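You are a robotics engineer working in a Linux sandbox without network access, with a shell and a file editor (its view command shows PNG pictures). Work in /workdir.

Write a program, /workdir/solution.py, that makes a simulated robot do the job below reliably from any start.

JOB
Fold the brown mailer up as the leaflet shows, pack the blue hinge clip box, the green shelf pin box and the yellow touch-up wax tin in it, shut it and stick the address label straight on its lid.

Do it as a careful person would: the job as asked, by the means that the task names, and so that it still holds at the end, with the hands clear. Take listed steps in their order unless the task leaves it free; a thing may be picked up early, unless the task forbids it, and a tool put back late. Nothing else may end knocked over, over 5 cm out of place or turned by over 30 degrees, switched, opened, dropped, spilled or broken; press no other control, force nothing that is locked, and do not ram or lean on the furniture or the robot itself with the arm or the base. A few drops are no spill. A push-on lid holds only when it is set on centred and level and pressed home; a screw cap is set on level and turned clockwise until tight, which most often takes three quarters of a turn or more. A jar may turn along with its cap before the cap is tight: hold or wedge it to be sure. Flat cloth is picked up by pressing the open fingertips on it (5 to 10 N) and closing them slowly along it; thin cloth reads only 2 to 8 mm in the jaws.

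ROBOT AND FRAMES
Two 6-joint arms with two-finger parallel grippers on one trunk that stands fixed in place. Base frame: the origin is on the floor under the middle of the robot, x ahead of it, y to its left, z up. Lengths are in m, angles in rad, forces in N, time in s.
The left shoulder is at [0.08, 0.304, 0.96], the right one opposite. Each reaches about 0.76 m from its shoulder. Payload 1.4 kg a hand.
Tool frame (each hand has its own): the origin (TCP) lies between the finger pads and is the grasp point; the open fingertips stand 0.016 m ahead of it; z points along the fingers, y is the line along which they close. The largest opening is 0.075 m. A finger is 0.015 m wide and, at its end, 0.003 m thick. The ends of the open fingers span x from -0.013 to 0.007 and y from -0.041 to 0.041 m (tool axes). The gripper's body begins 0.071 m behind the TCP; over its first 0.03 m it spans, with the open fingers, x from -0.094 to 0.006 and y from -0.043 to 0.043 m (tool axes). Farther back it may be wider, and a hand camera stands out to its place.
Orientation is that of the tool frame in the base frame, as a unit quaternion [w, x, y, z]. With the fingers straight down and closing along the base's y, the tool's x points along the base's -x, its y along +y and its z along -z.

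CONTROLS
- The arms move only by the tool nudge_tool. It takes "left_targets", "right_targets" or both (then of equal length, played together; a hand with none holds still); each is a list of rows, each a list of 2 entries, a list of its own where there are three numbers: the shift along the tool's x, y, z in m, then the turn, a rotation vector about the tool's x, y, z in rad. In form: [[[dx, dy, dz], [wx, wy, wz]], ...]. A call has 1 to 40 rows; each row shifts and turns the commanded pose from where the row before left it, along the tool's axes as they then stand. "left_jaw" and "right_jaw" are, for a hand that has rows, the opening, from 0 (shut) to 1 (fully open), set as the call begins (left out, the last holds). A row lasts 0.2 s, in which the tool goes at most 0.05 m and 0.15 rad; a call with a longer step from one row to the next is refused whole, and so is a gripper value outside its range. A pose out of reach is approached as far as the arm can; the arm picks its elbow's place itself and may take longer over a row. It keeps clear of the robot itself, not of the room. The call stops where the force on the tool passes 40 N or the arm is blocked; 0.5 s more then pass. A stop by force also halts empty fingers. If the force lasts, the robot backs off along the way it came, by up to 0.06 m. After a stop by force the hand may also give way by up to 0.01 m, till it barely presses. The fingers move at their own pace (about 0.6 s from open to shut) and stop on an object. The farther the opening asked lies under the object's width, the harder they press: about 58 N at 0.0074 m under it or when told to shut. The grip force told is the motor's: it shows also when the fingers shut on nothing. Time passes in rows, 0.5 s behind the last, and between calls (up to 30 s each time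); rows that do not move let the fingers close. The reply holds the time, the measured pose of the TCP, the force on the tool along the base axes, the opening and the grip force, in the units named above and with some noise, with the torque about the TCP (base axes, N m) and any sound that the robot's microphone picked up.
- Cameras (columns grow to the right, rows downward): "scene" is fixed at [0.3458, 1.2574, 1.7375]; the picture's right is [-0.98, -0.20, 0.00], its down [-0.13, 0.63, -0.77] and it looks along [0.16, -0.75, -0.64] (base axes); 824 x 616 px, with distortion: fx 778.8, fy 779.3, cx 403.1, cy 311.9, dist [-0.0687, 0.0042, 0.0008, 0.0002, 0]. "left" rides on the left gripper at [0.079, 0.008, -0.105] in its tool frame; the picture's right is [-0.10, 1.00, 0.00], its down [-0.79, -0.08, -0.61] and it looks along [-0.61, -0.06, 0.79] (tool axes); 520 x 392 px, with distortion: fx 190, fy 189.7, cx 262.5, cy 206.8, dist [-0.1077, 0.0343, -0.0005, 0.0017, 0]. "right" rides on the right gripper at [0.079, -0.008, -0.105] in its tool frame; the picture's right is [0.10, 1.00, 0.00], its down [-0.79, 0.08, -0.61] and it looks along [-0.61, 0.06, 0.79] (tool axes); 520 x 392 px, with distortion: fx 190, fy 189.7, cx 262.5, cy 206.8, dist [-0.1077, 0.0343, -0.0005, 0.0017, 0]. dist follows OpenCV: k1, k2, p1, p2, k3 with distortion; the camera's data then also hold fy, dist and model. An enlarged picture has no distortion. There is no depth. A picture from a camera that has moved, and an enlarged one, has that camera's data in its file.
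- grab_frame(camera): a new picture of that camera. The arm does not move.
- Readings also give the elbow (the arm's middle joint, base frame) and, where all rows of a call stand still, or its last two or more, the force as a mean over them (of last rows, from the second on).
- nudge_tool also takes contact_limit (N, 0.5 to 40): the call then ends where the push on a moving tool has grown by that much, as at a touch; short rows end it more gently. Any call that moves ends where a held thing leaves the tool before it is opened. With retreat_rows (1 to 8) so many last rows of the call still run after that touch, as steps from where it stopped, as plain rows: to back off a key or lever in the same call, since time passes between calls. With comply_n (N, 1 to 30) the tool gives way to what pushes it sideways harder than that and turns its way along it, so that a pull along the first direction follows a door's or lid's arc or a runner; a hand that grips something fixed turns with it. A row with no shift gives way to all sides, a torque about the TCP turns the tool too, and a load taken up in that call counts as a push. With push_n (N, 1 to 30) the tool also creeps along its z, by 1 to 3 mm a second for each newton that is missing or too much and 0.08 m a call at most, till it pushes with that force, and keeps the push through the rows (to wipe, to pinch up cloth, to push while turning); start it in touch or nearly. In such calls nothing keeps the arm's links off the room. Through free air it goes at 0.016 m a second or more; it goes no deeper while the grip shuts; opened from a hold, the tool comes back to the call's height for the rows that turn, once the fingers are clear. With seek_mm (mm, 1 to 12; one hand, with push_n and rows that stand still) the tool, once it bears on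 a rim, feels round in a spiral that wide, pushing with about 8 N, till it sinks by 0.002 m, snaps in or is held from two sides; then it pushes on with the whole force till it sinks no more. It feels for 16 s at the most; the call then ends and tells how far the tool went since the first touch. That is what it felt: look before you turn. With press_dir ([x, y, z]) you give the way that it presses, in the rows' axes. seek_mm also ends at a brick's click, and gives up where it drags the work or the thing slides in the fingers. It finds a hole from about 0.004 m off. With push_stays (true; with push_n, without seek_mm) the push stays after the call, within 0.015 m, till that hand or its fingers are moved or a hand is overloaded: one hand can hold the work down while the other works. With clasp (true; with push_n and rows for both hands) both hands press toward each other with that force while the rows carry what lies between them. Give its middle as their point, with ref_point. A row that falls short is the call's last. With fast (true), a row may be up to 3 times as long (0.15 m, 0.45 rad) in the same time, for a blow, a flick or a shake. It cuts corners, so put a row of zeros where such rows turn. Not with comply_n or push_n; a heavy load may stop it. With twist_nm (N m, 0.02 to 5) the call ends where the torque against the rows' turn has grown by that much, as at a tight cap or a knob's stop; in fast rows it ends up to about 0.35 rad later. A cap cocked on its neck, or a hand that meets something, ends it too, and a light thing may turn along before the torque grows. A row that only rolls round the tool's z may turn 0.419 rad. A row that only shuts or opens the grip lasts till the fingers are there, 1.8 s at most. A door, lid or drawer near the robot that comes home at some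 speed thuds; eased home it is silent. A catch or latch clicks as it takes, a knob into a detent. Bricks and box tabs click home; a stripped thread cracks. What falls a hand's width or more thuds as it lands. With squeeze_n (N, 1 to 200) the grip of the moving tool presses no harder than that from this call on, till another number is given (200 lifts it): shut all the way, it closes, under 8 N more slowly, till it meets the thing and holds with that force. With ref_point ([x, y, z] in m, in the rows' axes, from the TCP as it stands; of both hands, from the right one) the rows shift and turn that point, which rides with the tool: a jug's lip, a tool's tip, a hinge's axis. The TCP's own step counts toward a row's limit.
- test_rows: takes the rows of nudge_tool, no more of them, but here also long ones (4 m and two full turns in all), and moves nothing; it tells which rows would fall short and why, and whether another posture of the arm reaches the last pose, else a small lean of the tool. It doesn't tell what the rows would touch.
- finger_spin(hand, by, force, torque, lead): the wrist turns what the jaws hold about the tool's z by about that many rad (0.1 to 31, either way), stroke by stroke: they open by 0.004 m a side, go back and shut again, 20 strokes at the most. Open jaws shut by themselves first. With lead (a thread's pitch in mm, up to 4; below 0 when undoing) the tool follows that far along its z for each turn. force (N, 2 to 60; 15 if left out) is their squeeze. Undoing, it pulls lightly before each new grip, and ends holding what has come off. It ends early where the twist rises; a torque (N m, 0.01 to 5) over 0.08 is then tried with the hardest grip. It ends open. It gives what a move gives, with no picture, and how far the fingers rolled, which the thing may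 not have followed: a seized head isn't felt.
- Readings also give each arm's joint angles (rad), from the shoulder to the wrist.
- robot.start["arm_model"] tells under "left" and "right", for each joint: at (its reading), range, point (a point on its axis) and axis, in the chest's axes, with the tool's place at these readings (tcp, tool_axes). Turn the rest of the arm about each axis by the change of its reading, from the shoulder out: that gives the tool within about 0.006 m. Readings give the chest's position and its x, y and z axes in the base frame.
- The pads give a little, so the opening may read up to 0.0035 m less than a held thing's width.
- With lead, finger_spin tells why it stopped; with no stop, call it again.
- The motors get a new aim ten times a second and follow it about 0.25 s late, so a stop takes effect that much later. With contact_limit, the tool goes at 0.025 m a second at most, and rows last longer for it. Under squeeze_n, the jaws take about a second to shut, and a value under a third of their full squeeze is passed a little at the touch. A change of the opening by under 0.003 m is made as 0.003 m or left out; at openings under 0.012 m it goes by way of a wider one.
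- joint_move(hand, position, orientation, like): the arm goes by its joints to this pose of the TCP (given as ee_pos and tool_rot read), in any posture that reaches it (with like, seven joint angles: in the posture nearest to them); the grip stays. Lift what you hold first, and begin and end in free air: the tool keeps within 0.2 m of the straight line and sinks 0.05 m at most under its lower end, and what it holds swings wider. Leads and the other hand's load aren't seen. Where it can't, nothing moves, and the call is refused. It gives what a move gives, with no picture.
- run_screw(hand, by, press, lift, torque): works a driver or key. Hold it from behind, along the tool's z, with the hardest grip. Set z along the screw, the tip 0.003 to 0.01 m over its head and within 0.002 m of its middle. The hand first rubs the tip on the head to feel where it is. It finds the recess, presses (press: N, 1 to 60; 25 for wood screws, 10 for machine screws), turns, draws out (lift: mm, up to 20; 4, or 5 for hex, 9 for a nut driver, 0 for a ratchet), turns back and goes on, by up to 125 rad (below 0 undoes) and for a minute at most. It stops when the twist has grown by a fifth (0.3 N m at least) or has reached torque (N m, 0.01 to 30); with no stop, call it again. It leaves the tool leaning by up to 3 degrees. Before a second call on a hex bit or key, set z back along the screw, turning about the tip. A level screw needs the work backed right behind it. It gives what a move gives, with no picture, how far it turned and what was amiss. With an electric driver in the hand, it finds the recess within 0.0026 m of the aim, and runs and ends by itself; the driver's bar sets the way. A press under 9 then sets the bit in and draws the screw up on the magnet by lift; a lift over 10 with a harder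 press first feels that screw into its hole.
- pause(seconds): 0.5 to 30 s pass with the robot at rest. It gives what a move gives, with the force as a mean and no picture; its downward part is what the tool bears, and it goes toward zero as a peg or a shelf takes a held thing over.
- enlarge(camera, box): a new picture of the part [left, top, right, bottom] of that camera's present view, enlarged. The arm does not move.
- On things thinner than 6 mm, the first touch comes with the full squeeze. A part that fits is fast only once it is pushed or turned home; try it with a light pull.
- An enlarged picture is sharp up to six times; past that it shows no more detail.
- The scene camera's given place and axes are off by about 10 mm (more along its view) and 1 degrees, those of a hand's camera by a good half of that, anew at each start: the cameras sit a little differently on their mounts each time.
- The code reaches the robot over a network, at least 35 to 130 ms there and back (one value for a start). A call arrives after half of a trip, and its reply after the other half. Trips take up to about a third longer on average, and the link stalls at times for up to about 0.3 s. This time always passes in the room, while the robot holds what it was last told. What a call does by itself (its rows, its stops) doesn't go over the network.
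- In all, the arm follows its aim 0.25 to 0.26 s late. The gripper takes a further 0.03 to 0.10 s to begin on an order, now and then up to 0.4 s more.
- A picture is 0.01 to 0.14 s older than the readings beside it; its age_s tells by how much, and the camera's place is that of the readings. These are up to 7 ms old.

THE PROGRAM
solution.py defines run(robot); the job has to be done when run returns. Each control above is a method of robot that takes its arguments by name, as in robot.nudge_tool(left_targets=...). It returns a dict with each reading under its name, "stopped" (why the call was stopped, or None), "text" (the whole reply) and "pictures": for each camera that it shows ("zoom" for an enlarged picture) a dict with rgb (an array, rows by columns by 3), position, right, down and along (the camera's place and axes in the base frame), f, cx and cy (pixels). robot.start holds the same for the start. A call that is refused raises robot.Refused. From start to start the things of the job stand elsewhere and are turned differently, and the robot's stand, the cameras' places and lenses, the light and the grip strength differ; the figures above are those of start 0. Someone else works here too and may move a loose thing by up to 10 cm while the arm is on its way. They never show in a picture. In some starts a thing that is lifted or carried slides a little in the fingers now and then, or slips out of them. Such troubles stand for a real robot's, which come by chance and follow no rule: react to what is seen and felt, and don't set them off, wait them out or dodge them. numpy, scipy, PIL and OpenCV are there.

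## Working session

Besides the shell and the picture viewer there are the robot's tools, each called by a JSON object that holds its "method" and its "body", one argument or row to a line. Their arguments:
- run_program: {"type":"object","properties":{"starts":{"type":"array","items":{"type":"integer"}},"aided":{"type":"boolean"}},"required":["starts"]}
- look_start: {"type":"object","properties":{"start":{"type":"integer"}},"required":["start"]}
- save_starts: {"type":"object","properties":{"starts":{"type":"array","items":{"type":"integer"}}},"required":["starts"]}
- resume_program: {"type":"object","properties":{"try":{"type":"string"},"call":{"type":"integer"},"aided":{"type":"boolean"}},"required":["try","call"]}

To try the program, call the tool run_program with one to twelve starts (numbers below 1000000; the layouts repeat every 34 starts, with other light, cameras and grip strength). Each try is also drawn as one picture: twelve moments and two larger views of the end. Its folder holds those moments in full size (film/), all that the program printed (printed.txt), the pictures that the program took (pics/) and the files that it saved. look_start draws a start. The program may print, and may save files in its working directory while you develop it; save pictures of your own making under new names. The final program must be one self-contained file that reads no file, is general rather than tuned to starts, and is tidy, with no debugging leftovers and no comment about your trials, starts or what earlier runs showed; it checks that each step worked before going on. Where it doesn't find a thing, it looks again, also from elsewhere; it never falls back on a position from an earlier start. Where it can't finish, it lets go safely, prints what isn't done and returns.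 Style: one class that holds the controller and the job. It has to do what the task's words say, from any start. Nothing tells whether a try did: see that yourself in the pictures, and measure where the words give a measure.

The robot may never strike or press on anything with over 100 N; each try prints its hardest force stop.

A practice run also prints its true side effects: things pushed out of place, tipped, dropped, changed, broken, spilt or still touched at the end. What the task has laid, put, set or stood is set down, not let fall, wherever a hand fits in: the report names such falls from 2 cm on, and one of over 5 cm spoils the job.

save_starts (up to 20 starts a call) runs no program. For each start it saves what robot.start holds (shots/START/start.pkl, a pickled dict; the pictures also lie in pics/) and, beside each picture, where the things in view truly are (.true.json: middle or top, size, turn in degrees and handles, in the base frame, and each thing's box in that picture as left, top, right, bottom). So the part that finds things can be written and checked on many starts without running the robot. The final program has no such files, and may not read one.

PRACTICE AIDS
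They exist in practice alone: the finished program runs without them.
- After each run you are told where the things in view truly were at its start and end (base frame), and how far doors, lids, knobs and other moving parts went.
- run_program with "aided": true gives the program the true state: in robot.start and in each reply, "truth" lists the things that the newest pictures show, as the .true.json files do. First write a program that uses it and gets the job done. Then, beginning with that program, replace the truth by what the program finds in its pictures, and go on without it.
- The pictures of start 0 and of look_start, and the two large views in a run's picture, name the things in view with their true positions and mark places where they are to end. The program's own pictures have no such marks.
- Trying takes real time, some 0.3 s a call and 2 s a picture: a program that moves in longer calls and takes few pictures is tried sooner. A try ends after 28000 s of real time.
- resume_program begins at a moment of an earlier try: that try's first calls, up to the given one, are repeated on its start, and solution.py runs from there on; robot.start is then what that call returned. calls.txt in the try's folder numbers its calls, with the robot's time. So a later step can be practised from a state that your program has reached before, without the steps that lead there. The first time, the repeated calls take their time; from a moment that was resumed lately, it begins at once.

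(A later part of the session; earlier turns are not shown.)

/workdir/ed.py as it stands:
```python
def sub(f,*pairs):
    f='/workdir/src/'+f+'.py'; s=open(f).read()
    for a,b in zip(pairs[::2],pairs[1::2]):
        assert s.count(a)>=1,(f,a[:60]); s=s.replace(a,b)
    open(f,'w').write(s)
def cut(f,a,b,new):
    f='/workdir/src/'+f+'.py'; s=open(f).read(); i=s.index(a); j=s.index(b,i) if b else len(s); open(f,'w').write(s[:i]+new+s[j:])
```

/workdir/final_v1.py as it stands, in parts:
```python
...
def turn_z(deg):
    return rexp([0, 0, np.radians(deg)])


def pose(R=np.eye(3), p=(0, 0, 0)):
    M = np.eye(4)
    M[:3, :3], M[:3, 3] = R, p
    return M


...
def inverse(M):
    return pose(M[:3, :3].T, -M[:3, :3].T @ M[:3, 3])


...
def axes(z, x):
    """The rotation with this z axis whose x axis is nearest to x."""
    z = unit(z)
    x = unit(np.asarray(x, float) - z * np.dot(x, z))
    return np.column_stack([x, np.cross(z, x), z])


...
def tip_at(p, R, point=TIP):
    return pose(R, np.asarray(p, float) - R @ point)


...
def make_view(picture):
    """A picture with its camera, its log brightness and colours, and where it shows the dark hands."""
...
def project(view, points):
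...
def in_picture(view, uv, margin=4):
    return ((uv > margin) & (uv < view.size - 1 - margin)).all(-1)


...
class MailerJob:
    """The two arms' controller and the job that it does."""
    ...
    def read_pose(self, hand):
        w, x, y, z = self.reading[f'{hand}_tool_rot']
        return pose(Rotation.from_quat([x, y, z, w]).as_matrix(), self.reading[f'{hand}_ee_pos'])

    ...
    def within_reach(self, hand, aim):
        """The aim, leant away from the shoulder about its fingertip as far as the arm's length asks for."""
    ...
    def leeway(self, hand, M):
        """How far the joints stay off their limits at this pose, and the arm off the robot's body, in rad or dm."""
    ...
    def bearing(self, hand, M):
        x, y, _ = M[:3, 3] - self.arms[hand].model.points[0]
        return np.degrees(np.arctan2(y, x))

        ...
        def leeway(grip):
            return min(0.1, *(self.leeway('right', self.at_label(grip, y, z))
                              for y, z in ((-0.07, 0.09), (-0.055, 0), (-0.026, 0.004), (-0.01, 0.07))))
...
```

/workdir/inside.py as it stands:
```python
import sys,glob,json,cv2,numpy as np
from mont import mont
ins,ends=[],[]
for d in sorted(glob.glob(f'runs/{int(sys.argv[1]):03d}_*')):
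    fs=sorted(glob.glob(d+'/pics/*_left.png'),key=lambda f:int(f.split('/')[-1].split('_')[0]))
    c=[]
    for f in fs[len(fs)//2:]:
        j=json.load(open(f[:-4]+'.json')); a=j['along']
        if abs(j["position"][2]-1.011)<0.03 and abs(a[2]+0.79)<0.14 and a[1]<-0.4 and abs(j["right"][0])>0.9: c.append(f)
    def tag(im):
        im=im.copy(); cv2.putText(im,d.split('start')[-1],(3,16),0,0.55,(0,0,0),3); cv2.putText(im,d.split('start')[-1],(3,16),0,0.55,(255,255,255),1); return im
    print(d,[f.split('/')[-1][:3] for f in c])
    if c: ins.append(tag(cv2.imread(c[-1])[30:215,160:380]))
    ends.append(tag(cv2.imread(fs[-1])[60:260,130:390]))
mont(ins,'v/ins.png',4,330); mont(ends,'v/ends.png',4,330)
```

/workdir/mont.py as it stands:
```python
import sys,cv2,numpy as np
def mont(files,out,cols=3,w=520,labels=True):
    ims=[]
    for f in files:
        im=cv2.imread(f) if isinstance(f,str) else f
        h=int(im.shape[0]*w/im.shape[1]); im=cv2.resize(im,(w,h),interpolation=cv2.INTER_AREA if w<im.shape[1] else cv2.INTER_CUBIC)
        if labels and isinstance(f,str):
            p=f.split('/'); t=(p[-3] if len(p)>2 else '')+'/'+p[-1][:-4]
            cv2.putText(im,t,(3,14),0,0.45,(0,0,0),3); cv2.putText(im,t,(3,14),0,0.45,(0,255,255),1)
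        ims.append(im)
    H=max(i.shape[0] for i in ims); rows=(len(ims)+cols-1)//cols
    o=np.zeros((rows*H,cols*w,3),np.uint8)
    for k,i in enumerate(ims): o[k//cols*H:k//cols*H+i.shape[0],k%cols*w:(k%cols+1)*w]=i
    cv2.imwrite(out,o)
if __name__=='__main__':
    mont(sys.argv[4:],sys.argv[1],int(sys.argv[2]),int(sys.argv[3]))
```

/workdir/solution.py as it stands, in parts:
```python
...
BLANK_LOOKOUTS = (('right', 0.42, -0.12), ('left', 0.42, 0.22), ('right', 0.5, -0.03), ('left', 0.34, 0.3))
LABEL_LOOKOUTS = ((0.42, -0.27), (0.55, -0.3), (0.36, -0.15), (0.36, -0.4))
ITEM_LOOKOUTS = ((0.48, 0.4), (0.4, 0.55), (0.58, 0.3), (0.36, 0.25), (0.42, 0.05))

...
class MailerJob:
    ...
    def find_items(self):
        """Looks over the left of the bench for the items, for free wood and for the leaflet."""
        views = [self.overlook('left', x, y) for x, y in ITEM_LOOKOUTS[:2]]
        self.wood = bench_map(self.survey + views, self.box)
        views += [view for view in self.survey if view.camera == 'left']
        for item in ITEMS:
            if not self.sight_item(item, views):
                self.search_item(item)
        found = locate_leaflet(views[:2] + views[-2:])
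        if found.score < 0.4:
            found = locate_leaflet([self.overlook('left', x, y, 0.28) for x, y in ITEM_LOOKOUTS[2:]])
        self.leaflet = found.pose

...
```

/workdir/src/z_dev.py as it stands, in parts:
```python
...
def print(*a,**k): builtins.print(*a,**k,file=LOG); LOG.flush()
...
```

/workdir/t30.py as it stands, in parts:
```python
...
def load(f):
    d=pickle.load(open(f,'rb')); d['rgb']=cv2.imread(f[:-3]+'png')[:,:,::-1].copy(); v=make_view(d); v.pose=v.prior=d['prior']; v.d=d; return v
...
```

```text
truly, at the start (base frame, m): brown mailer middle [0.453, 0.106, 0.741], turned -80.0 degrees; blue hinge clip box middle [0.531, 0.438, 0.749], turned 72.0 degrees; brown mailer inside top [0.457, 0.107, 0.743], turned -80.0 degrees; green shelf pin box middle [0.641, 0.383, 0.748], turned 76.0 degrees; yellow touch-up wax tin middle [0.679, 0.478, 0.748], turned -63.0 degrees; address label middle [0.511, -0.23, 0.815], turned -55.0 degrees; brown mailer left front ear middle [0.349, 0.208, 0.741], turned to -0.0 degrees (shut 90.0, open 0.0); brown mailer right front ear middle [0.392, -0.026, 0.741], turned to -0.0 degrees (shut 90.0, open 0.0); brown mailer front wall middle [0.369, 0.091, 0.741], turned to 0.0 degrees (shut 90.0, open 0.0); brown mailer left inner wall middle [0.418, 0.296, 0.741], turned to 0.0 degrees (shut 90.0, open 0.0); brown mailer left wall top middle [0.424, 0.264, 0.741], turned to 0.0 degrees (shut 90.0, open 0.0); brown mailer left outer wall middle [0.43, 0.232, 0.741], turned to -0.0 degrees (shut 90.0, open 0.0); brown mailer right outer wall middle [0.475, -0.02, 0.741], turned to -0.0 degrees (shut 90.0, open 0.0); brown mailer right wall top middle [0.481, -0.052, 0.741], turned to 0.0 degrees (shut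 90.0, open 0.0); brown mailer right inner wall middle [0.487, -0.084, 0.741], turned to 0.0 degrees (shut 90.0, open 0.0); brown mailer left back ear middle [0.514, 0.238, 0.741], turned to 0.0 degrees (shut 90.0, open 0.0)
truly, at the end (base frame, m): address label middle [0.45, 0.031, 0.8], turned -68.0 degrees; label feeder middle [0.546, -0.205, 0.777], turned -55.0 degrees; brown mailer right wall top middle [0.476, -0.037, 0.801], turned to 79.2 degrees (shut 90.0, open 0.0); brown mailer left wall top middle [0.404, 0.139, 0.801], turned to 81.1 degrees (shut 90.0, open 0.0); brown mailer right outer wall middle [0.478, -0.04, 0.771], turned to 89.6 degrees (shut 90.0, open 0.0); brown mailer right inner wall middle [0.475, -0.034, 0.773], turned to 99.9 degrees (shut 90.0, open 0.0); brown mailer left outer wall middle [0.402, 0.142, 0.771], turned to 89.6 degrees (shut 90.0, open 0.0); brown mailer left lid wing middle [0.408, 0.131, 0.777], turned to 91.7 degrees (shut 90.0, open 0.0); brown mailer left inner wall middle [0.405, 0.135, 0.773], turned to 98.1 degrees (shut 90.0, open 0.0); brown mailer lid middle [0.44, 0.051, 0.798], turned to 91.2 degrees (shut 90.0, open 0.0); brown mailer front wall middle [0.388, 0.029, 0.771], turned to 89.2 degrees (shut 90.0, open 0.0); brown mailer tuck flap middle [0.391, 0.03, 0.77], turned to 88.4 degrees (shut 90.0, open 0.0); brown mailer back wall middle [0.491, 0.072, 0.771], turned to 91.2 degrees (shut 90.0, open 0.0)
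truly, parts that move: brown mailer left front ear turns from 90 (shut) to 0 (open) degrees: -0 at the start, -27.9 to 162.3 on the way, 89.5 at the end; brown mailer right front ear turns from 90 (shut) to 0 (open) degrees: -0 at the start, -27.9 to 172 on the way, 89.5 at the end; brown mailer front wall turns from 90 (shut) to 0 (open) degrees: 0 at the start, -0.1 to 146.7 on the way, 89.2 at the end; brown mailer left inner wall turns from 90 (shut) to 0 (open) degrees: 0 at the start, -0.1 to 104.8 on the way, 98.1 at the end; brown mailer left wall top turns from 90 (shut) to 0 (open) degrees: 0 at the start, -0.5 to 92 on the way, 81.1 at the end; brown mailer left outer wall turns from 90 (shut) to 0 (open) degrees: -0 at the start, -0 to 90.4 on the way, 89.6 at the end; brown mailer right outer wall turns from 90 (shut) to 0 (open) degrees: -0 at the start, -0 to 90.6 on the way, 89.6 at the end; brown mailer right wall top turns from 90 (shut) to 0 (open) degrees: 0 at the start, 0 to 81.6 on the way, 79.2 at the end
The mailer is folded, packed, shut and labelled.

start 121: the program ran to its end; ended at 1092 s after 608 calls; force stops 0; side effects: none; picture: runs/098_start121/film.png
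truly, at the start (base frame, m): brown mailer middle [0.402, 0.119, 0.741], turned -117.0 degrees; blue hinge clip box middle [0.386, 0.524, 0.749], turned 51.0 degrees; brown mailer inside top [0.405, 0.117, 0.743], turned -117.0 degrees; green shelf pin box middle [0.397, 0.388, 0.748], turned 127.0 degrees; yellow touch-up wax tin middle [0.554, 0.484, 0.748], turned 42.0 degrees; address label middle [0.332, -0.193, 0.815], turned -128.0 degrees; label feeder middle [0.366, -0.219, 0.777], turned -128.0 degrees; brown mailer right inner wall middle [0.313, -0.053, 0.741], turned to 0.0 degrees (shut 90.0, open 0.0); brown mailer right wall top middle [0.328, -0.024, 0.741], turned to 0.0 degrees (shut 90.0, open 0.0); brown mailer right back ear middle [0.421, -0.025, 0.741], turned to 0.0 degrees (shut 90.0, open 0.0); brown mailer right lid wing middle [0.502, -0.055, 0.741], turned to 0.0 degrees (shut 90.0, open 0.0); brown mailer right outer wall middle [0.343, 0.005, 0.741], turned to -0.0 degrees (shut 90.0, open 0.0); brown mailer left front ear middle [0.382, 0.264, 0.741], turned to -0.0 degrees (shut 90.0, open 0.0); short divider middle [0.45, -0.711, 0.766], turned 0.0 degrees
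truly, at the end (base frame, m): address label middle [0.459, 0.023, 0.8], turned -92.0 degrees; brown mailer right wall top middle [0.461, -0.047, 0.801], turned to 81.2 degrees (shut 90.0, open 0.0); brown mailer left wall top middle [0.461, 0.144, 0.801], turned to 81.0 degrees (shut 90.0, open 0.0); label feeder middle [0.366, -0.219, 0.777], turned -128.0 degrees; brown mailer right outer wall middle [0.461, -0.05, 0.771], turned to 89.6 degrees (shut 90.0, open 0.0); brown mailer left outer wall middle [0.461, 0.147, 0.771], turned to 89.6 degrees (shut 90.0, open 0.0); brown mailer right inner wall middle [0.461, -0.043, 0.773], turned to 98.0 degrees (shut 90.0, open 0.0); brown mailer right lid wing middle [0.462, -0.037, 0.777], turned to 92.9 degrees (shut 90.0, open 0.0); brown mailer left inner wall middle [0.461, 0.14, 0.773], turned to 98.3 degrees (shut 90.0, open 0.0); brown mailer lid middle [0.462, 0.049, 0.798], turned to 91.3 degrees (shut 90.0, open 0.0); brown mailer front wall middle [0.405, 0.048, 0.771], turned to 89.3 degrees (shut 90.0, open 0.0); leaflet middle [0.788, 0.426, 0.873], turned -87.0 degrees
truly, parts that move: brown mailer right inner wall turns from 90 (shut) to 0 (open) degrees: 0 at the start, -6 to 112.5 on the way, 98 at the end; brown mailer right wall top turns from 90 (shut) to 0 (open) degrees: 0 at the start, -2.6 to 82.5 on the way, 81.2 at the end; brown mailer right back ear turns from 90 (shut) to 0 (open) degrees: 0 at the start, -18.5 to 151.4 on the way, 89.5 at the end; brown mailer right lid wing turns from 90 (shut) to 0 (open) degrees: 0 at the start, -0.3 to 165.3 on the way, 92.9 at the end; brown mailer right outer wall turns from 90 (shut) to 0 (open) degrees: -0 at the start, -0 to 92.5 on the way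, 89.6 at the end; brown mailer left front ear turns from 90 (shut) to 0 (open) degrees: -0 at the start, -27.9 to 165.3 on the way, 89.5 at the end; brown mailer back wall turns from 90 (shut) to 0 (open) degrees: -0 at the start, -0 to 148.8 on the way, 91.2 at the end; brown mailer lid turns from 90 (shut) to 0 (open) degrees: -0 at the start, -10.8 to 91.5 on the way, 91.3 at the end
The mailer is folded, packed, shut and labelled.

start 122: the program ran to its end; ended at 57 s after 44 calls; force stops 0; side effects: none; picture: runs/098_start122/film.png
truly, at the start (base frame, m): brown mailer middle [0.338, 0.079, 0.741], turned -58.0 degrees; blue hinge clip box middle [0.392, 0.402, 0.749], turned -162.0 degrees; brown mailer inside top [0.342, 0.081, 0.743], turned -58.0 degrees; green shelf pin box middle [0.237, 0.407, 0.748], turned 133.0 degrees; yellow touch-up wax tin middle [0.532, 0.401, 0.748], turned 16.0 degrees; address label middle [0.481, -0.259, 0.815], turned -71.0 degrees; brown mailer front wall middle [0.267, 0.034, 0.741], turned to 0.0 degrees (shut 90.0, open 0.0); brown mailer left inner wall middle [0.235, 0.242, 0.741], turned to 0.0 degrees (shut 90.0, open 0.0); brown mailer right front ear middle [0.331, -0.067, 0.741], turned to -0.0 degrees (shut 90.0, open 0.0); brown mailer left wall top middle [0.252, 0.215, 0.741], turned to 0.0 degrees (shut 90.0, open 0.0); brown mailer left outer wall middle [0.27, 0.187, 0.741], turned to -0.0 degrees (shut 90.0, open 0.0); brown mailer left back ear middle [0.345, 0.224, 0.741], turned to 0.0 degrees (shut 90.0, open 0.0); brown mailer right outer wall middle [0.407, -0.029, 0.741], turned to -0.0 degrees (shut 90.0, open 0.0); brown mailer right wall top middle [0.424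, -0.057, 0.741], turned to 0.0 degrees (shut 90.0, open 0.0); brown mailer left front ear middle [0.204, 0.135, 0.741], turned to -0.0 degrees (shut 90.0, open 0.0); brown mailer right inner wall middle [0.442, -0.084, 0.741], turned to 0.0 degrees (shut 90.0, open 0.0)
truly, at the end (base frame, m): brown mailer middle [0.338, 0.079, 0.741], turned -58.0 degrees; blue hinge clip box middle [0.392, 0.402, 0.749], turned -162.0 degrees; brown mailer inside top [0.342, 0.081, 0.743], turned -58.0 degrees; green shelf pin box middle [0.237, 0.407, 0.748], turned 133.0 degrees; yellow touch-up wax tin middle [0.532, 0.401, 0.748], turned 16.0 degrees; address label middle [0.481, -0.259, 0.815], turned -71.0 degrees; brown mailer right front ear middle [0.331, -0.067, 0.741], turned to -0.0 degrees (shut 90.0, open 0.0); brown mailer left outer wall middle [0.27, 0.187, 0.741], turned to -0.0 degrees (shut 90.0, open 0.0); brown mailer left wall top middle [0.252, 0.215, 0.741], turned to 0.0 degrees (shut 90.0, open 0.0); brown mailer left inner wall middle [0.235, 0.242, 0.741], turned to 0.0 degrees (shut 90.0, open 0.0); brown mailer right outer wall middle [0.407, -0.029, 0.741], turned to -0.0 degrees (shut 90.0, open 0.0); brown mailer right wall top middle [0.424, -0.057, 0.741], turned to 0.0 degrees (shut 90.0, open 0.0); brown mailer left front ear middle [0.204, 0.135, 0.741], turned to -0.0 degrees (shut 90.0, open 0.0); brown mailer right inner wall middle [0.442, -0.084, 0.741], turned to 0.0 degrees (shut 90.0, open 0.0); brown mailer left back ear middle [0.345, 0.224, 0.741], turned to 0.0 degrees (shut 90.0, open 0.0); brown mailer front wall middle [0.267, 0.034, 0.741], turned to 0.0 degrees (shut 90.0, open 0.0)
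truly, parts that move: brown mailer front wall turns from 90 (shut) to 0 (open) degrees: 0 at the start, 0 to 0 on the way, 0 at the end; brown mailer left inner wall turns from 90 (shut) to 0 (open) degrees: 0 at the start, 0 to 0 on the way, 0 at the end; brown mailer right front ear turns from 90 (shut) to 0 (open) degrees: -0 at the start, -0 to -0 on the way, -0 at the end; brown mailer left wall top turns from 90 (shut) to 0 (open) degrees: 0 at the start, 0 to 0 on the way, 0 at the end; brown mailer left outer wall turns from 90 (shut) to 0 (open) degrees: -0 at the start, -0 to -0 on the way, -0 at the end; brown mailer left back ear turns from 90 (shut) to 0 (open) degrees: 0 at the start, 0 to 0 on the way, 0 at the end; brown mailer right outer wall turns from 90 (shut) to 0 (open) degrees: -0 at the start, -0 to -0 on the way, -0 at the end; brown mailer right wall top turns from 90 (shut) to 0 (open) degrees: 0 at the start, 0 to 0 on the way, 0 at the end
Stopped: the green shelf pin box is not to be seen. Not done: make room, fold the mailer up, pack the blue hinge clip box, pack the green shelf pin box, pack the yellow touch-up wax tin, fold the lid's wings, bend the tuck flap, shut the lid, stick the label on.

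start 123: the program ran to its end; ended at 1163 s after 660 calls; force stops 0; side effects: none; picture: runs/098_start123/film.png
truly, at the start (base frame, m): brown mailer middle [0.324, -0.024, 0.741], turned -124.0 degrees; blue hinge clip box middle [0.302, 0.427, 0.749], turned 74.0 degrees; brown mailer inside top [0.328, -0.026, 0.743], turned -124.0 degrees; green shelf pin box middle [0.47, 0.329, 0.748], turned -39.0 degrees; yellow touch-up wax tin middle [0.341, 0.206, 0.748], turned 45.0 degrees; address label middle [0.37, -0.344, 0.815], turned -74.0 degrees; brown mailer front wall middle [0.254, 0.023, 0.741], turned to 0.0 degrees (shut 90.0, open 0.0); brown mailer right outer wall middle [0.253, -0.131, 0.741], turned to -0.0 degrees (shut 90.0, open 0.0); brown mailer right front ear middle [0.188, -0.077, 0.741], turned to -0.0 degrees (shut 90.0, open 0.0); brown mailer right wall top middle [0.235, -0.158, 0.741], turned to 0.0 degrees (shut 90.0, open 0.0); brown mailer back wall middle [0.395, -0.072, 0.741], turned to -0.0 degrees (shut 90.0, open 0.0); brown mailer left front ear middle [0.321, 0.121, 0.741], turned to -0.0 degrees (shut 90.0, open 0.0); brown mailer left inner wall middle [0.432, 0.136, 0.741], turned to 0.0 degrees (shut 90.0, open 0.0); brown mailer right back ear middle [0.327, -0.17, 0.741], turned to 0.0 degrees (shut 90.0, open 0.0); brown mailer right inner wall middle [0.217, -0.185, 0.741], turned to 0.0 degrees (shut 90.0, open 0.0); brown mailer left wall top middle [0.414, 0.109, 0.741], turned to 0.0 degrees (shut 90.0, open 0.0)
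truly, at the end (base frame, m): address label middle [0.452, -0.029, 0.8], turned -69.0 degrees; brown mailer right wall top middle [0.487, -0.1, 0.801], turned to 77.6 degrees (shut 90.0, open 0.0); brown mailer left wall top middle [0.414, 0.076, 0.801], turned to 80.7 degrees (shut 90.0, open 0.0); brown mailer right outer wall middle [0.488, -0.103, 0.771], turned to 89.7 degrees (shut 90.0, open 0.0); brown mailer right inner wall middle [0.485, -0.096, 0.773], turned to 101.5 degrees (shut 90.0, open 0.0); brown mailer left outer wall middle [0.413, 0.079, 0.771], turned to 89.6 degrees (shut 90.0, open 0.0); brown mailer left inner wall middle [0.416, 0.073, 0.773], turned to 98.6 degrees (shut 90.0, open 0.0); label feeder middle [0.411, -0.332, 0.777], turned -74.0 degrees; brown mailer lid middle [0.451, -0.012, 0.798], turned to 91.2 degrees (shut 90.0, open 0.0); brown mailer front wall middle [0.399, -0.033, 0.771], turned to 89.2 degrees (shut 90.0, open 0.0); leaflet middle [0.65, 0.356, 0.873], turned -93.0 degrees
truly, parts that move: brown mailer front wall turns from 90 (shut) to 0 (open) degrees: 0 at the start, 0 to 146.7 on the way, 89.2 at the end; brown mailer right outer wall turns from 90 (shut) to 0 (open) degrees: -0 at the start, -0 to 92.4 on the way, 89.7 at the end; brown mailer right front ear turns from 90 (shut) to 0 (open) degrees: -0 at the start, -27.9 to 171 on the way, 89.5 at the end; brown mailer right wall top turns from 90 (shut) to 0 (open) degrees: 0 at the start, -0.3 to 80.2 on the way, 77.6 at the end; brown mailer back wall turns from 90 (shut) to 0 (open) degrees: -0 at the start, -0 to 148.7 on the way, 91.2 at the end; brown mailer left front ear turns from 90 (shut) to 0 (open) degrees: -0 at the start, -27.9 to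 161.6 on the way, 89.5 at the end; brown mailer left inner wall turns from 90 (shut) to 0 (open) degrees: 0 at the start, 0 to 110.8 on the way, 98.6 at the end; brown mailer right back ear turns from 90 (shut) to 0 (open) degrees: 0 at the start, -18.3 to 154.2 on the way, 89.5 at the end
The mailer is folded, packed, shut and labelled.

start 124: the program ran to its end; ended at 1088 s after 588 calls; force stops 0; side effects: none; picture: runs/098_start124/film.png
truly, at the start (base frame, m): brown mailer middle [0.444, 0.111, 0.741], turned -75.0 degrees; blue hinge clip box middle [0.458, 0.461, 0.749], turned -98.0 degrees; brown mailer inside top [0.448, 0.112, 0.743], turned -75.0 degrees; green shelf pin box middle [0.574, 0.35, 0.748], turned -172.0 degrees; yellow touch-up wax tin middle [0.518, 0.571, 0.748], turned 34.0 degrees; address label middle [0.372, -0.203, 0.815], turned -114.0 degrees; label feeder middle [0.412, -0.221, 0.777], turned -114.0 degrees; brown mailer left inner wall middle [0.395, 0.297, 0.741], turned to 0.0 degrees (shut 90.0, open 0.0); brown mailer right inner wall middle [0.493, -0.076, 0.741], turned to 0.0 degrees (shut 90.0, open 0.0); brown mailer left wall top middle [0.403, 0.266, 0.741], turned to 0.0 degrees (shut 90.0, open 0.0); brown mailer right front ear middle [0.393, -0.026, 0.741], turned to -0.0 degrees (shut 90.0, open 0.0); brown mailer left front ear middle [0.333, 0.205, 0.741], turned to -0.0 degrees (shut 90.0, open 0.0); brown mailer right wall top middle [0.484, -0.045, 0.741], turned to 0.0 degrees (shut 90.0, open 0.0); brown mailer left outer wall middle [0.411, 0.234, 0.741], turned to -0.0 degrees (shut 90.0, open 0.0); brown mailer right outer wall middle [0.476, -0.013, 0.741],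 turned to -0.0 degrees (shut 90.0, open 0.0)
truly, at the end (base frame, m): address label middle [0.459, 0.016, 0.8], turned -92.0 degrees; label feeder middle [0.412, -0.221, 0.777], turned -114.0 degrees; brown mailer right wall top middle [0.459, -0.058, 0.801], turned to 77.8 degrees (shut 90.0, open 0.0); brown mailer left wall top middle [0.46, 0.133, 0.801], turned to 84.6 degrees (shut 90.0, open 0.0); brown mailer left outer wall middle [0.46, 0.136, 0.771], turned to 89.6 degrees (shut 90.0, open 0.0); brown mailer right outer wall middle [0.459, -0.061, 0.771], turned to 89.7 degrees (shut 90.0, open 0.0); brown mailer right inner wall middle [0.459, -0.054, 0.773], turned to 101.3 degrees (shut 90.0, open 0.0); brown mailer left inner wall middle [0.46, 0.129, 0.772], turned to 94.7 degrees (shut 90.0, open 0.0); brown mailer left lid wing middle [0.461, 0.124, 0.777], turned to 92.4 degrees (shut 90.0, open 0.0); brown mailer lid middle [0.46, 0.038, 0.798], turned to 91.2 degrees (shut 90.0, open 0.0); brown mailer front wall middle [0.404, 0.038, 0.771], turned to 89.2 degrees (shut 90.0, open 0.0); leaflet middle [0.854, 0.361, 0.873], turned -88.0 degrees
truly, parts that move: brown mailer left inner wall turns from 90 (shut) to 0 (open) degrees: 0 at the start, -0.1 to 110 on the way, 94.7 at the end; brown mailer right inner wall turns from 90 (shut) to 0 (open) degrees: 0 at the start, -4 to 126.1 on the way, 101.3 at the end; brown mailer left wall top turns from 90 (shut) to 0 (open) degrees: 0 at the start, -1 to 92.9 on the way, 84.6 at the end; brown mailer right front ear turns from 90 (shut) to 0 (open) degrees: -0 at the start, -28.7 to 164.7 on the way, 89.5 at the end; brown mailer left front ear turns from 90 (shut) to 0 (open) degrees: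 -0 at the start, -29.1 to 172 on the way, 89.5 at the end; brown mailer right wall top turns from 90 (shut) to 0 (open) degrees: 0 at the start, -0.6 to 80.8 on the way, 77.8 at the end; brown mailer left outer wall turns from 90 (shut) to 0 (open) degrees: -0 at the start, -0 to 90.4 on the way, 89.6 at the end; brown mailer right outer wall turns from 90 (shut) to 0 (open) degrees: -0 at the start, -0 to 90.7 on the way, 89.7 at the end
The mailer is folded, packed, shut and labelled.

start 125: the program ran to its end; ended at 1211 s after 664 calls; force stops 0; side effects: none; picture: runs/098_start125/film.png
truly, at the start (base frame, m): brown mailer middle [0.416, 0.094, 0.741], turned -120.0 degrees; blue hinge clip box middle [0.404, 0.356, 0.749], turned -144.0 degrees; brown mailer inside top [0.419, 0.092, 0.743], turned -120.0 degrees; green shelf pin box middle [0.494, 0.487, 0.748], turned 171.0 degrees; yellow touch-up wax tin middle [0.636, 0.317, 0.748], turned 7.0 degrees; address label middle [0.454, -0.233, 0.815], turned -106.0 degrees; brown mailer right front ear middle [0.284, 0.032, 0.741], turned to -0.0 degrees (shut 90.0, open 0.0); brown mailer right wall top middle [0.336, -0.046, 0.741], turned to 0.0 degrees (shut 90.0, open 0.0); brown mailer right outer wall middle [0.352, -0.017, 0.741], turned to -0.0 degrees (shut 90.0, open 0.0); brown mailer right inner wall middle [0.32, -0.074, 0.741], turned to 0.0 degrees (shut 90.0, open 0.0); brown mailer left front ear middle [0.403, 0.239, 0.741], turned to -0.0 degrees (shut 90.0, open 0.0); brown mailer front wall middle [0.342, 0.136, 0.741], turned to 0.0 degrees (shut 90.0, open 0.0); brown mailer right back ear middle [0.429, -0.052, 0.741], turned to 0.0 degrees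 (shut 90.0, open 0.0); brown mailer back wall middle [0.49, 0.051, 0.741], turned to -0.0 degrees (shut 90.0, open 0.0); brown mailer left wall top middle [0.496, 0.233, 0.741], turned to 0.0 degrees (shut 90.0, open 0.0); brown mailer left outer wall middle [0.479, 0.205, 0.741], turned to -0.0 degrees (shut 90.0, open 0.0)
truly, at the end (base frame, m): address label middle [0.431, -0.006, 0.8], turned -86.0 degrees; label feeder middle [0.495, -0.246, 0.777], turned -106.0 degrees; brown mailer left wall top middle [0.423, 0.111, 0.801], turned to 81.0 degrees (shut 90.0, open 0.0); brown mailer right wall top middle [0.436, -0.079, 0.801], turned to 78.9 degrees (shut 90.0, open 0.0); brown mailer left outer wall middle [0.423, 0.114, 0.771], turned to 89.6 degrees (shut 90.0, open 0.0); brown mailer right outer wall middle [0.436, -0.082, 0.771], turned to 89.6 degrees (shut 90.0, open 0.0); brown mailer left inner wall middle [0.423, 0.107, 0.773], turned to 98.2 degrees (shut 90.0, open 0.0); brown mailer left lid wing middle [0.424, 0.101, 0.777], turned to 94.9 degrees (shut 90.0, open 0.0); brown mailer right inner wall middle [0.436, -0.075, 0.773], turned to 100.2 degrees (shut 90.0, open 0.0); brown mailer lid middle [0.43, 0.016, 0.798], turned to 91.2 degrees (shut 90.0, open 0.0); brown mailer front wall middle [0.374, 0.012, 0.771], turned to 89.2 degrees (shut 90.0, open 0.0); leaflet middle [0.821, 0.363, 0.873], turned -97.0 degrees
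truly, parts that move: brown mailer right front ear turns from 90 (shut) to 0 (open) degrees: -0 at the start, -21 to 172 on the way, 89.5 at the end; brown mailer right wall top turns from 90 (shut) to 0 (open) degrees: 0 at the start, -0.6 to 81.1 on the way, 78.9 at the end; brown mailer right outer wall turns from 90 (shut) to 0 (open) degrees: -0 at the start, -0 to 91.4 on the way, 89.6 at the end; brown mailer right inner wall turns from 90 (shut) to 0 (open) degrees: 0 at the start, 0 to 111.5 on the way, 100.2 at the end; brown mailer left front ear turns from 90 (shut) to 0 (open) degrees: -0 at the start, -22.3 to 163 on the way, 89.5 at the end; brown mailer front wall turns from 90 (shut) to 0 (open) degrees: 0 at the start, 0 to 143.7 on the way, 89.2 at the end; brown mailer right back ear turns from 90 (shut) to 0 (open) degrees: 0 at the start, -14.1 to 172 on the way, 89.5 at the end; brown mailer back wall turns from 90 (shut) to 0 (open) degrees: -0 at the start, -0 to 147.1 on the way, 91.2 at the end
The mailer is folded, packed, shut and labelled.
```

```bash
cd /workdir
ls runs/098_start122/pics | grep png | tr '\n' ' '; python3 mont.py v/a.png 3 430 $(ls runs/098_start122/pics/*_left.png | tail -9)
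```

```text
000_left.png 000_right.png 000_scene.png 005_left.png 006_right.png 009_left.png 010_right.png 012_left.png 013_right.png 016_left.png 017_right.png 019_left.png 020_right.png 023_left.png 024_right.png 026_left.png 027_right.png 030_right.png 032_left.png 034_left.png 037_left.png 039_left.png 041_left.png 044_left.png 046_left.png 
```

View /workdir/v/a.png

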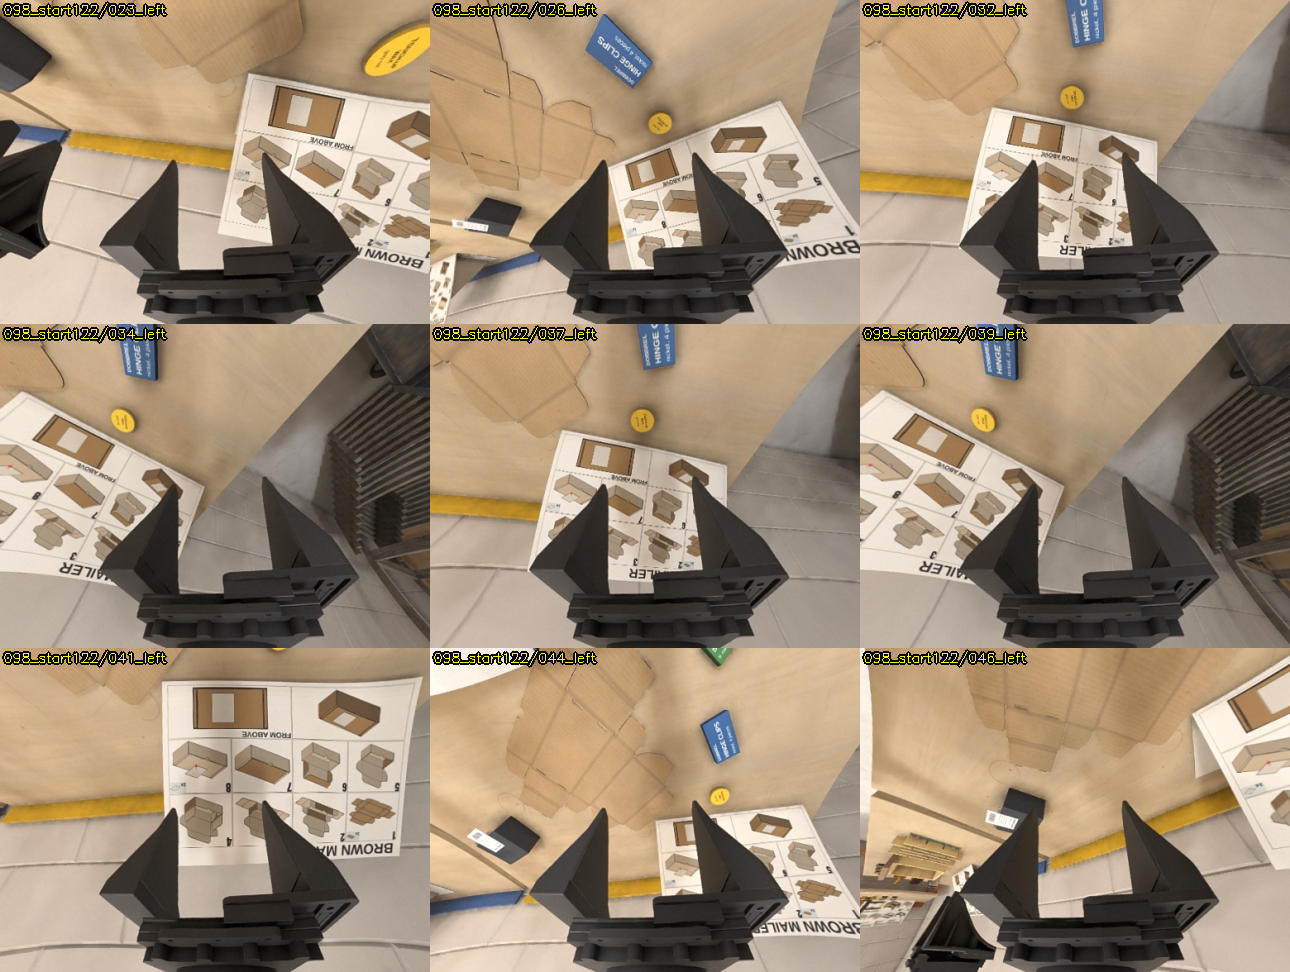

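```bash
cd /workdir && cat > cover.py <<'EOF'
import pickle,glob,json,numpy as np,sys
import final_v1 as S
st=pickle.load(open('shots/0/start.pkl','rb')); pic=st['pictures']['left']
v=S.make_view(pic)
class R: start=st
job=S.MailerJob(R()); mount=S.inverse(job.read_pose('left'))@v.told
pts=[]
for k in range(34):
    seen={}
    for f in glob.glob(f'shots/{k}/**/*.true.json',recursive=True):
        j=json.load(open(f)); j=j if isinstance(j,list) else j.get('things',j.get('truth',[]))
        for t in j:
            if t['name'] in [i.name for i in S.ITEMS]: seen[t['name']]=t['centre'][:2]
    pts+=list(seen.values())
pts=np.array(pts); print(len(pts),pts.min(0),pts.max(0))
xs=np.arange(0.12,0.82,0.04); ys=np.arange(0.76,-0.05,-0.04)
ring=np.array([(0.055*np.cos(a),0.055*np.sin(a),0) for a in np.linspace(0,6.28,12)])
def cover(looks):
    C=np.zeros((len(ys),len(xs)),int)
    for x,y in looks:
        Rr=S.axes(-S.UP,S.turn_z(job.bearing('left',S.pose(p=[x,y,0])))@[-1,0,0]); M=job.within_reach('left',S.tip_at([x,y,S.BENCH+0.24],Rr)); v.pose=M@mount
        print((x,y),'leeway %.2f'%job.leeway('left',M),end='; ')
        for i,yy in enumerate(ys):
            for k,xx in enumerate(xs):
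                P=ring+[xx,yy,0.755]; uv=S.project(v,P)
                C[i,k]+=S.in_picture(v,uv,8).all() and ((P-v.pose[:3,3])@v.pose[:3,2]>0.05).all() and ((uv[:,1]<185)|(np.abs(uv[:,0]-262)>170)).all()
    print(); return C
A=cover(S.ITEM_LOOKOUTS); B=cover(eval(sys.argv[1]))
print('     x',' '.join(f'{x*100:2.0f}' for x in xs))
for i,yy in enumerate(ys):
    near=[np.hypot(*(pts-[xx,yy]).T).min() for xx in xs]
    print(f'{yy:6.2f}',' '.join(f"{a}{'*' if n<0.03 else '.' if n<0.1 else ' '}" for a,n in zip(A[i],near)),' | ',''.join(str(b) for b in B[i]))
EOF
python3 cover.py "((0.48,0.4),(0.4,0.55),(0.26,0.38),(0.58,0.3),(0.3,0.2),(0.24,0.53),(0.42,0.05))"
```

```text
102 [0.237 0.206] [0.693 0.588]
(0.48, 0.4) leeway 0.03; (0.4, 0.55) leeway -0.02; (0.58, 0.3) leeway 0.02; (0.36, 0.25) leeway 0.03; (0.42, 0.05) leeway 0.20; 
(0.48, 0.4) leeway 0.03; (0.4, 0.55) leeway -0.02; (0.26, 0.38) leeway 0.08; (0.58, 0.3) leeway 0.02; (0.3, 0.2) leeway 0.07; (0.24, 0.53) leeway 0.05; (0.42, 0.05) leeway 0.20; 
     x 12 16 20 24 28 32 36 40 44 48 52 56 60 64 68 72 76 80
  0.76 0  0  0  1  1  1  1  1  0  1  1  1  0  0  0  0  1  2   |  001111110111000001
  0.72 0  0  0  1  1  1  1  1  2  1  1  1  0  0  1  1  2  2   |  111111112111000011
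  0.68 0  0  0  0  1  1  1. 1. 2  1  1  1  1  1  1  1  1  1   |  221111112111000111
  0.64 0  0  0  0  1. 1. 1. 1. 2. 2. 2. 2. 0  0  1  1  1  1   |  222111112211001111
  0.60 0  0  0  0. 0. 1. 1. 1* 3. 3. 2* 1. 0. 0  1  1  1  1   |  222201112211001122
  0.56 0  0  0. 0. 0* 0. 1* 2* 3* 3. 2* 1* 1. 1. 1. 1. 1  1   |  222220112221222222
  0.52 0  0  0. 0. 0* 0. 2* 2* 3* 3. 2* 1* 1* 1. 1. 1. 1. 1   |  122221113332111111
  0.48 0  0  0. 0. 0* 0* 1* 2. 3* 3* 2* 2* 1* 1. 1* 1. 1. 1   |  022221223332111111
  0.44 0  0. 0. 0. 0* 1* 1* 2* 3* 3* 2* 2* 2. 1* 1* 1. 1. 1   |  012222234322211111
  0.40 0  0. 0. 0* 0. 1* 1* 1* 3* 2* 2* 2* 2* 1* 1* 1. 1. 1   |  011123224422211111
  0.36 0  0. 0. 0* 0. 1. 1* 1* 2* 2* 2* 2* 3* 2* 1* 1. 1. 1   |  001123223332321111
  0.32 0  0. 0. 0* 0. 1. 1. 1* 1. 2* 2* 2* 3* 2* 1* 1. 1. 2   |  001122222333321223
  0.28 0  0. 0. 0* 1* 1* 1* 1* 1. 1* 2* 2* 4* 3* 3. 2. 2. 2   |  001222221233544333
  0.24 0  0  0. 0. 1* 1* 1* 1* 0. 1* 1* 2* 3* 4. 3* 3. 2. 2   |  000222210112343322
  0.20 0  0  0  0. 1. 1* 1* 1. 0. 1. 2* 2. 3. 3. 2. 2. 2. 2   |  001222200122332222
  0.16 0  0  0  1. 1. 1. 1. 1. 0. 2. 2. 2. 3. 3. 2. 2. 2  1   |  001222210222332221
  0.12 0  0  0  1  1  1. 1. 1  0  1  2. 2  3  3  2  2  1  1   |  011122110122332211
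  0.08 0  0  0  1  1  1  1  0  1  1  1  2  3  3  2  1  1  1   |  011121111112332111
  0.04 0  0  0  1  1  1  1  1  1  1  1  1  3  3  1  1  1  1   |  111111121111331111
 -0.00 0  0  0  1  1  1  2  1  1  1  1  1  1  2  1  1  1  1   |  111100122111121111
 -0.04 0  0  0  1  1  2  1  1  1  1  1  1  0  1  2  1  1  1   |  111101111222012111
```

```bash
cd /workdir && python3 - <<'EOF'
from ed import *
sub('d_control',
"ITEM_LOOKOUTS = ((0.48, 0.4), (0.4, 0.55), (0.58, 0.3), (0.36, 0.25), (0.42, 0.05))",
"ITEM_LOOKOUTS = ((0.48, 0.4), (0.4, 0.55), (0.26, 0.38), (0.58, 0.3), (0.36, 0.25), (0.24, 0.53), (0.3, 0.2),\n                 (0.42, 0.05))",
"(0.36, -0.15), (0.36, -0.4))","(0.36, -0.15), (0.36, -0.4), (0.3, -0.28))")
sub('i_job',"for x, y in ITEM_LOOKOUTS[2:]])","for x, y in ITEM_LOOKOUTS[2:5]])")
EOF
./mkfinal.py && cp solution.py final_v2.py && diff final_v1.py final_v2.py; python3 inside.py 98 >/dev/null; python3 - <<'EOF'
import cv2,numpy as np
a,b=cv2.imread('/workdir/v/ins.png'),cv2.imread('/workdir/v/ends.png')
cv2.imwrite('/workdir/v/a.png',cv2.resize(np.vstack([a,b]),None,fx=0.7,fy=0.7,interpolation=cv2.INTER_AREA))
D={114:((.459,-.039,-70),(.483,-.114),(.415,.071)),115:((.458,-.042,-69),(.487,-.117),(.411,.065)),116:((.449,-.019,-87),(.459,-.095),(.446,.101)),
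117:((.451,-.044,-86),(.452,-.116),(.441,.081)),118:((.442,-.041,-83),(.455,-.119),(.429,.076)),119:((.453,-.032,-85),(.458,-.107),(.445,.089)),
120:((.45,.031,-68),(.478,-.04),(.402,.142)),121:((.459,.023,-92),(.461,-.05),(.461,.147)),123:((.452,-.029,-69),(.488,-.103),(.413,.079)),
124:((.459,.016,-92),(.459,-.061),(.46,.136)),125:((.431,-.006,-86),(.436,-.082),(.423,.114))}
for k,(l,r,f) in D.items():
    r,f=np.array(r),np.array(f); x=(r-f)/np.linalg.norm(r-f); y=np.array([-x[1],x[0]]); d=np.array(l[:2])-(r+f)/2
    print(k,f'X {d@x*1e3:.0f} Y {d@y*1e3:.0f} skew {l[2]-np.degrees(np.arctan2(x[1],x[0])):.1f}',end=' | ')
EOF
```

```text
2266 lines
813,814c813,815
< LABEL_LOOKOUTS = ((0.42, -0.27), (0.55, -0.3), (0.36, -0.15), (0.36, -0.4))
< ITEM_LOOKOUTS = ((0.48, 0.4), (0.4, 0.55), (0.58, 0.3), (0.36, 0.25), (0.42, 0.05))
---
> LABEL_LOOKOUTS = ((0.42, -0.27), (0.55, -0.3), (0.36, -0.15), (0.36, -0.4), (0.3, -0.28))
> ITEM_LOOKOUTS = ((0.48, 0.4), (0.4, 0.55), (0.26, 0.38), (0.58, 0.3), (0.36, 0.25), (0.24, 0.53), (0.3, 0.2),
>                  (0.42, 0.05))
2105c2106
<             found = locate_leaflet([self.overlook('left', x, y, 0.28) for x, y in ITEM_LOOKOUTS[2:]])
---
>             found = locate_leaflet([self.overlook('left', x, y, 0.28) for x, y in ITEM_LOOKOUTS[2:5]])
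114 X 20 Y 3 skew -0.2 | 115 X 18 Y 2 skew -1.7 | 116 X 22 Y -5 skew -0.8 | 117 X 27 Y 3 skew 0.8 | 118 X 19 Y -3 skew -0.6 | 119 X 23 Y -0 skew 1.2 | 120 X 22 Y 2 skew -0.7 | 121 X 25 Y -2 skew -2.0 | 123 X 16 Y -5 skew -1.4 | 124 X 22 Y -0 skew -1.7 | 125 X 22 Y 0 skew 0.2 | 
```

View /workdir/v/a.png

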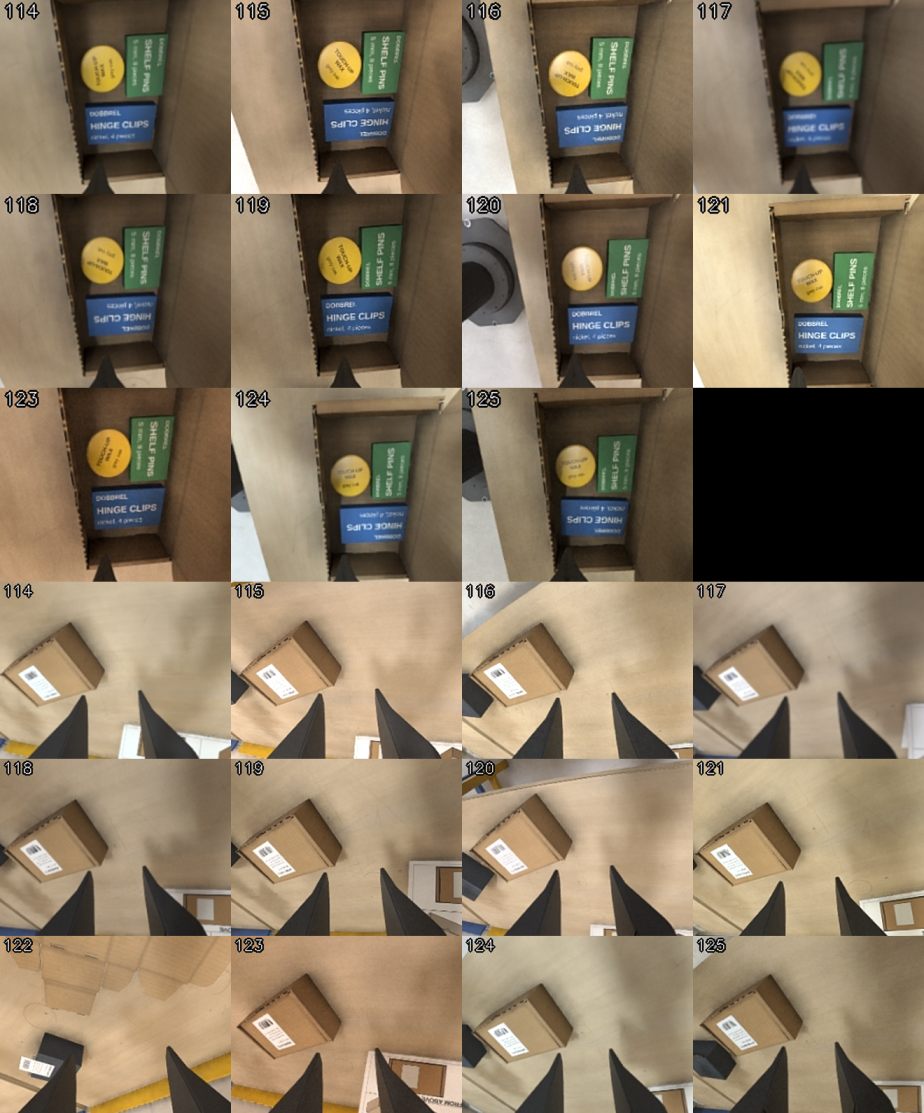

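{"method": "run_program", "body": {
  "starts": [122]
}}

```text
start 122: the program ran to its end; ended at 1259 s after 720 calls; force stops 0; side effects: none; picture: runs/099_start122/film.png
truly, at the start (base frame, m): brown mailer middle [0.338, 0.079, 0.741], turned -58.0 degrees; blue hinge clip box middle [0.392, 0.402, 0.749], turned -162.0 degrees; brown mailer inside top [0.342, 0.081, 0.743], turned -58.0 degrees; green shelf pin box middle [0.237, 0.407, 0.748], turned 133.0 degrees; yellow touch-up wax tin middle [0.532, 0.401, 0.748], turned 16.0 degrees; address label middle [0.481, -0.259, 0.815], turned -71.0 degrees; brown mailer front wall middle [0.267, 0.034, 0.741], turned to 0.0 degrees (shut 90.0, open 0.0); brown mailer left inner wall middle [0.235, 0.242, 0.741], turned to 0.0 degrees (shut 90.0, open 0.0); brown mailer right front ear middle [0.331, -0.067, 0.741], turned to -0.0 degrees (shut 90.0, open 0.0); brown mailer left wall top middle [0.252, 0.215, 0.741], turned to 0.0 degrees (shut 90.0, open 0.0); brown mailer left outer wall middle [0.27, 0.187, 0.741], turned to -0.0 degrees (shut 90.0, open 0.0); brown mailer left back ear middle [0.345, 0.224, 0.741], turned to 0.0 degrees (shut 90.0, open 0.0); brown mailer right outer wall middle [0.407, -0.029, 0.741], turned to -0.0 degrees (shut 90.0, open 0.0); brown mailer right wall top middle [0.424, -0.057, 0.741], turned to 0.0 degrees (shut 90.0, open 0.0); brown mailer left front ear middle [0.204, 0.135, 0.741], turned to -0.0 degrees (shut 90.0, open 0.0); brown mailer right inner wall middle [0.442, -0.084, 0.741], turned to 0.0 degrees (shut 90.0, open 0.0)
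truly, at the end (base frame, m): address label middle [0.457, -0.012, 0.8], turned -89.0 degrees; label feeder middle [0.522, -0.245, 0.777], turned -71.0 degrees; brown mailer left wall top middle [0.452, 0.1, 0.801], turned to 81.7 degrees (shut 90.0, open 0.0); brown mailer right wall top middle [0.459, -0.09, 0.801], turned to 82.5 degrees (shut 90.0, open 0.0); brown mailer left outer wall middle [0.452, 0.104, 0.771], turned to 89.6 degrees (shut 90.0, open 0.0); brown mailer left inner wall middle [0.452, 0.096, 0.772], turned to 97.6 degrees (shut 90.0, open 0.0); brown mailer left lid wing middle [0.453, 0.091, 0.777], turned to 93.1 degrees (shut 90.0, open 0.0); brown mailer right outer wall middle [0.459, -0.093, 0.771], turned to 89.6 degrees (shut 90.0, open 0.0); brown mailer right inner wall middle [0.458, -0.086, 0.772], turned to 96.7 degrees (shut 90.0, open 0.0); brown mailer lid middle [0.456, 0.005, 0.798], turned to 91.2 degrees (shut 90.0, open 0.0); brown mailer front wall middle [0.4, 0.003, 0.771], turned to 89.2 degrees (shut 90.0, open 0.0); leaflet middle [0.694, 0.423, 0.873], turned -96.0 degrees
truly, parts that move: brown mailer front wall turns from 90 (shut) to 0 (open) degrees: 0 at the start, 0 to 147.2 on the way, 89.2 at the end; brown mailer left inner wall turns from 90 (shut) to 0 (open) degrees: 0 at the start, 0 to 108.7 on the way, 97.6 at the end; brown mailer right front ear turns from 90 (shut) to 0 (open) degrees: -0 at the start, -29.4 to 159.5 on the way, 89.5 at the end; brown mailer left wall top turns from 90 (shut) to 0 (open) degrees: 0 at the start, 0 to 92.6 on the way, 81.7 at the end; brown mailer left outer wall turns from 90 (shut) to 0 (open) degrees: -0 at the start, -0 to 90.5 on the way, 89.6 at the end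; brown mailer left back ear turns from 90 (shut) to 0 (open) degrees: 0 at the start, -28.5 to 172 on the way, 89.5 at the end; brown mailer right outer wall turns from 90 (shut) to 0 (open) degrees: -0 at the start, -0 to 91.8 on the way, 89.6 at the end; brown mailer right wall top turns from 90 (shut) to 0 (open) degrees: 0 at the start, -0.1 to 84.8 on the way, 82.5 at the end
The mailer is folded, packed, shut and labelled.
```

```bash
cd /workdir; cmp solution.py final_v2.py
```

```text
(no output)
```

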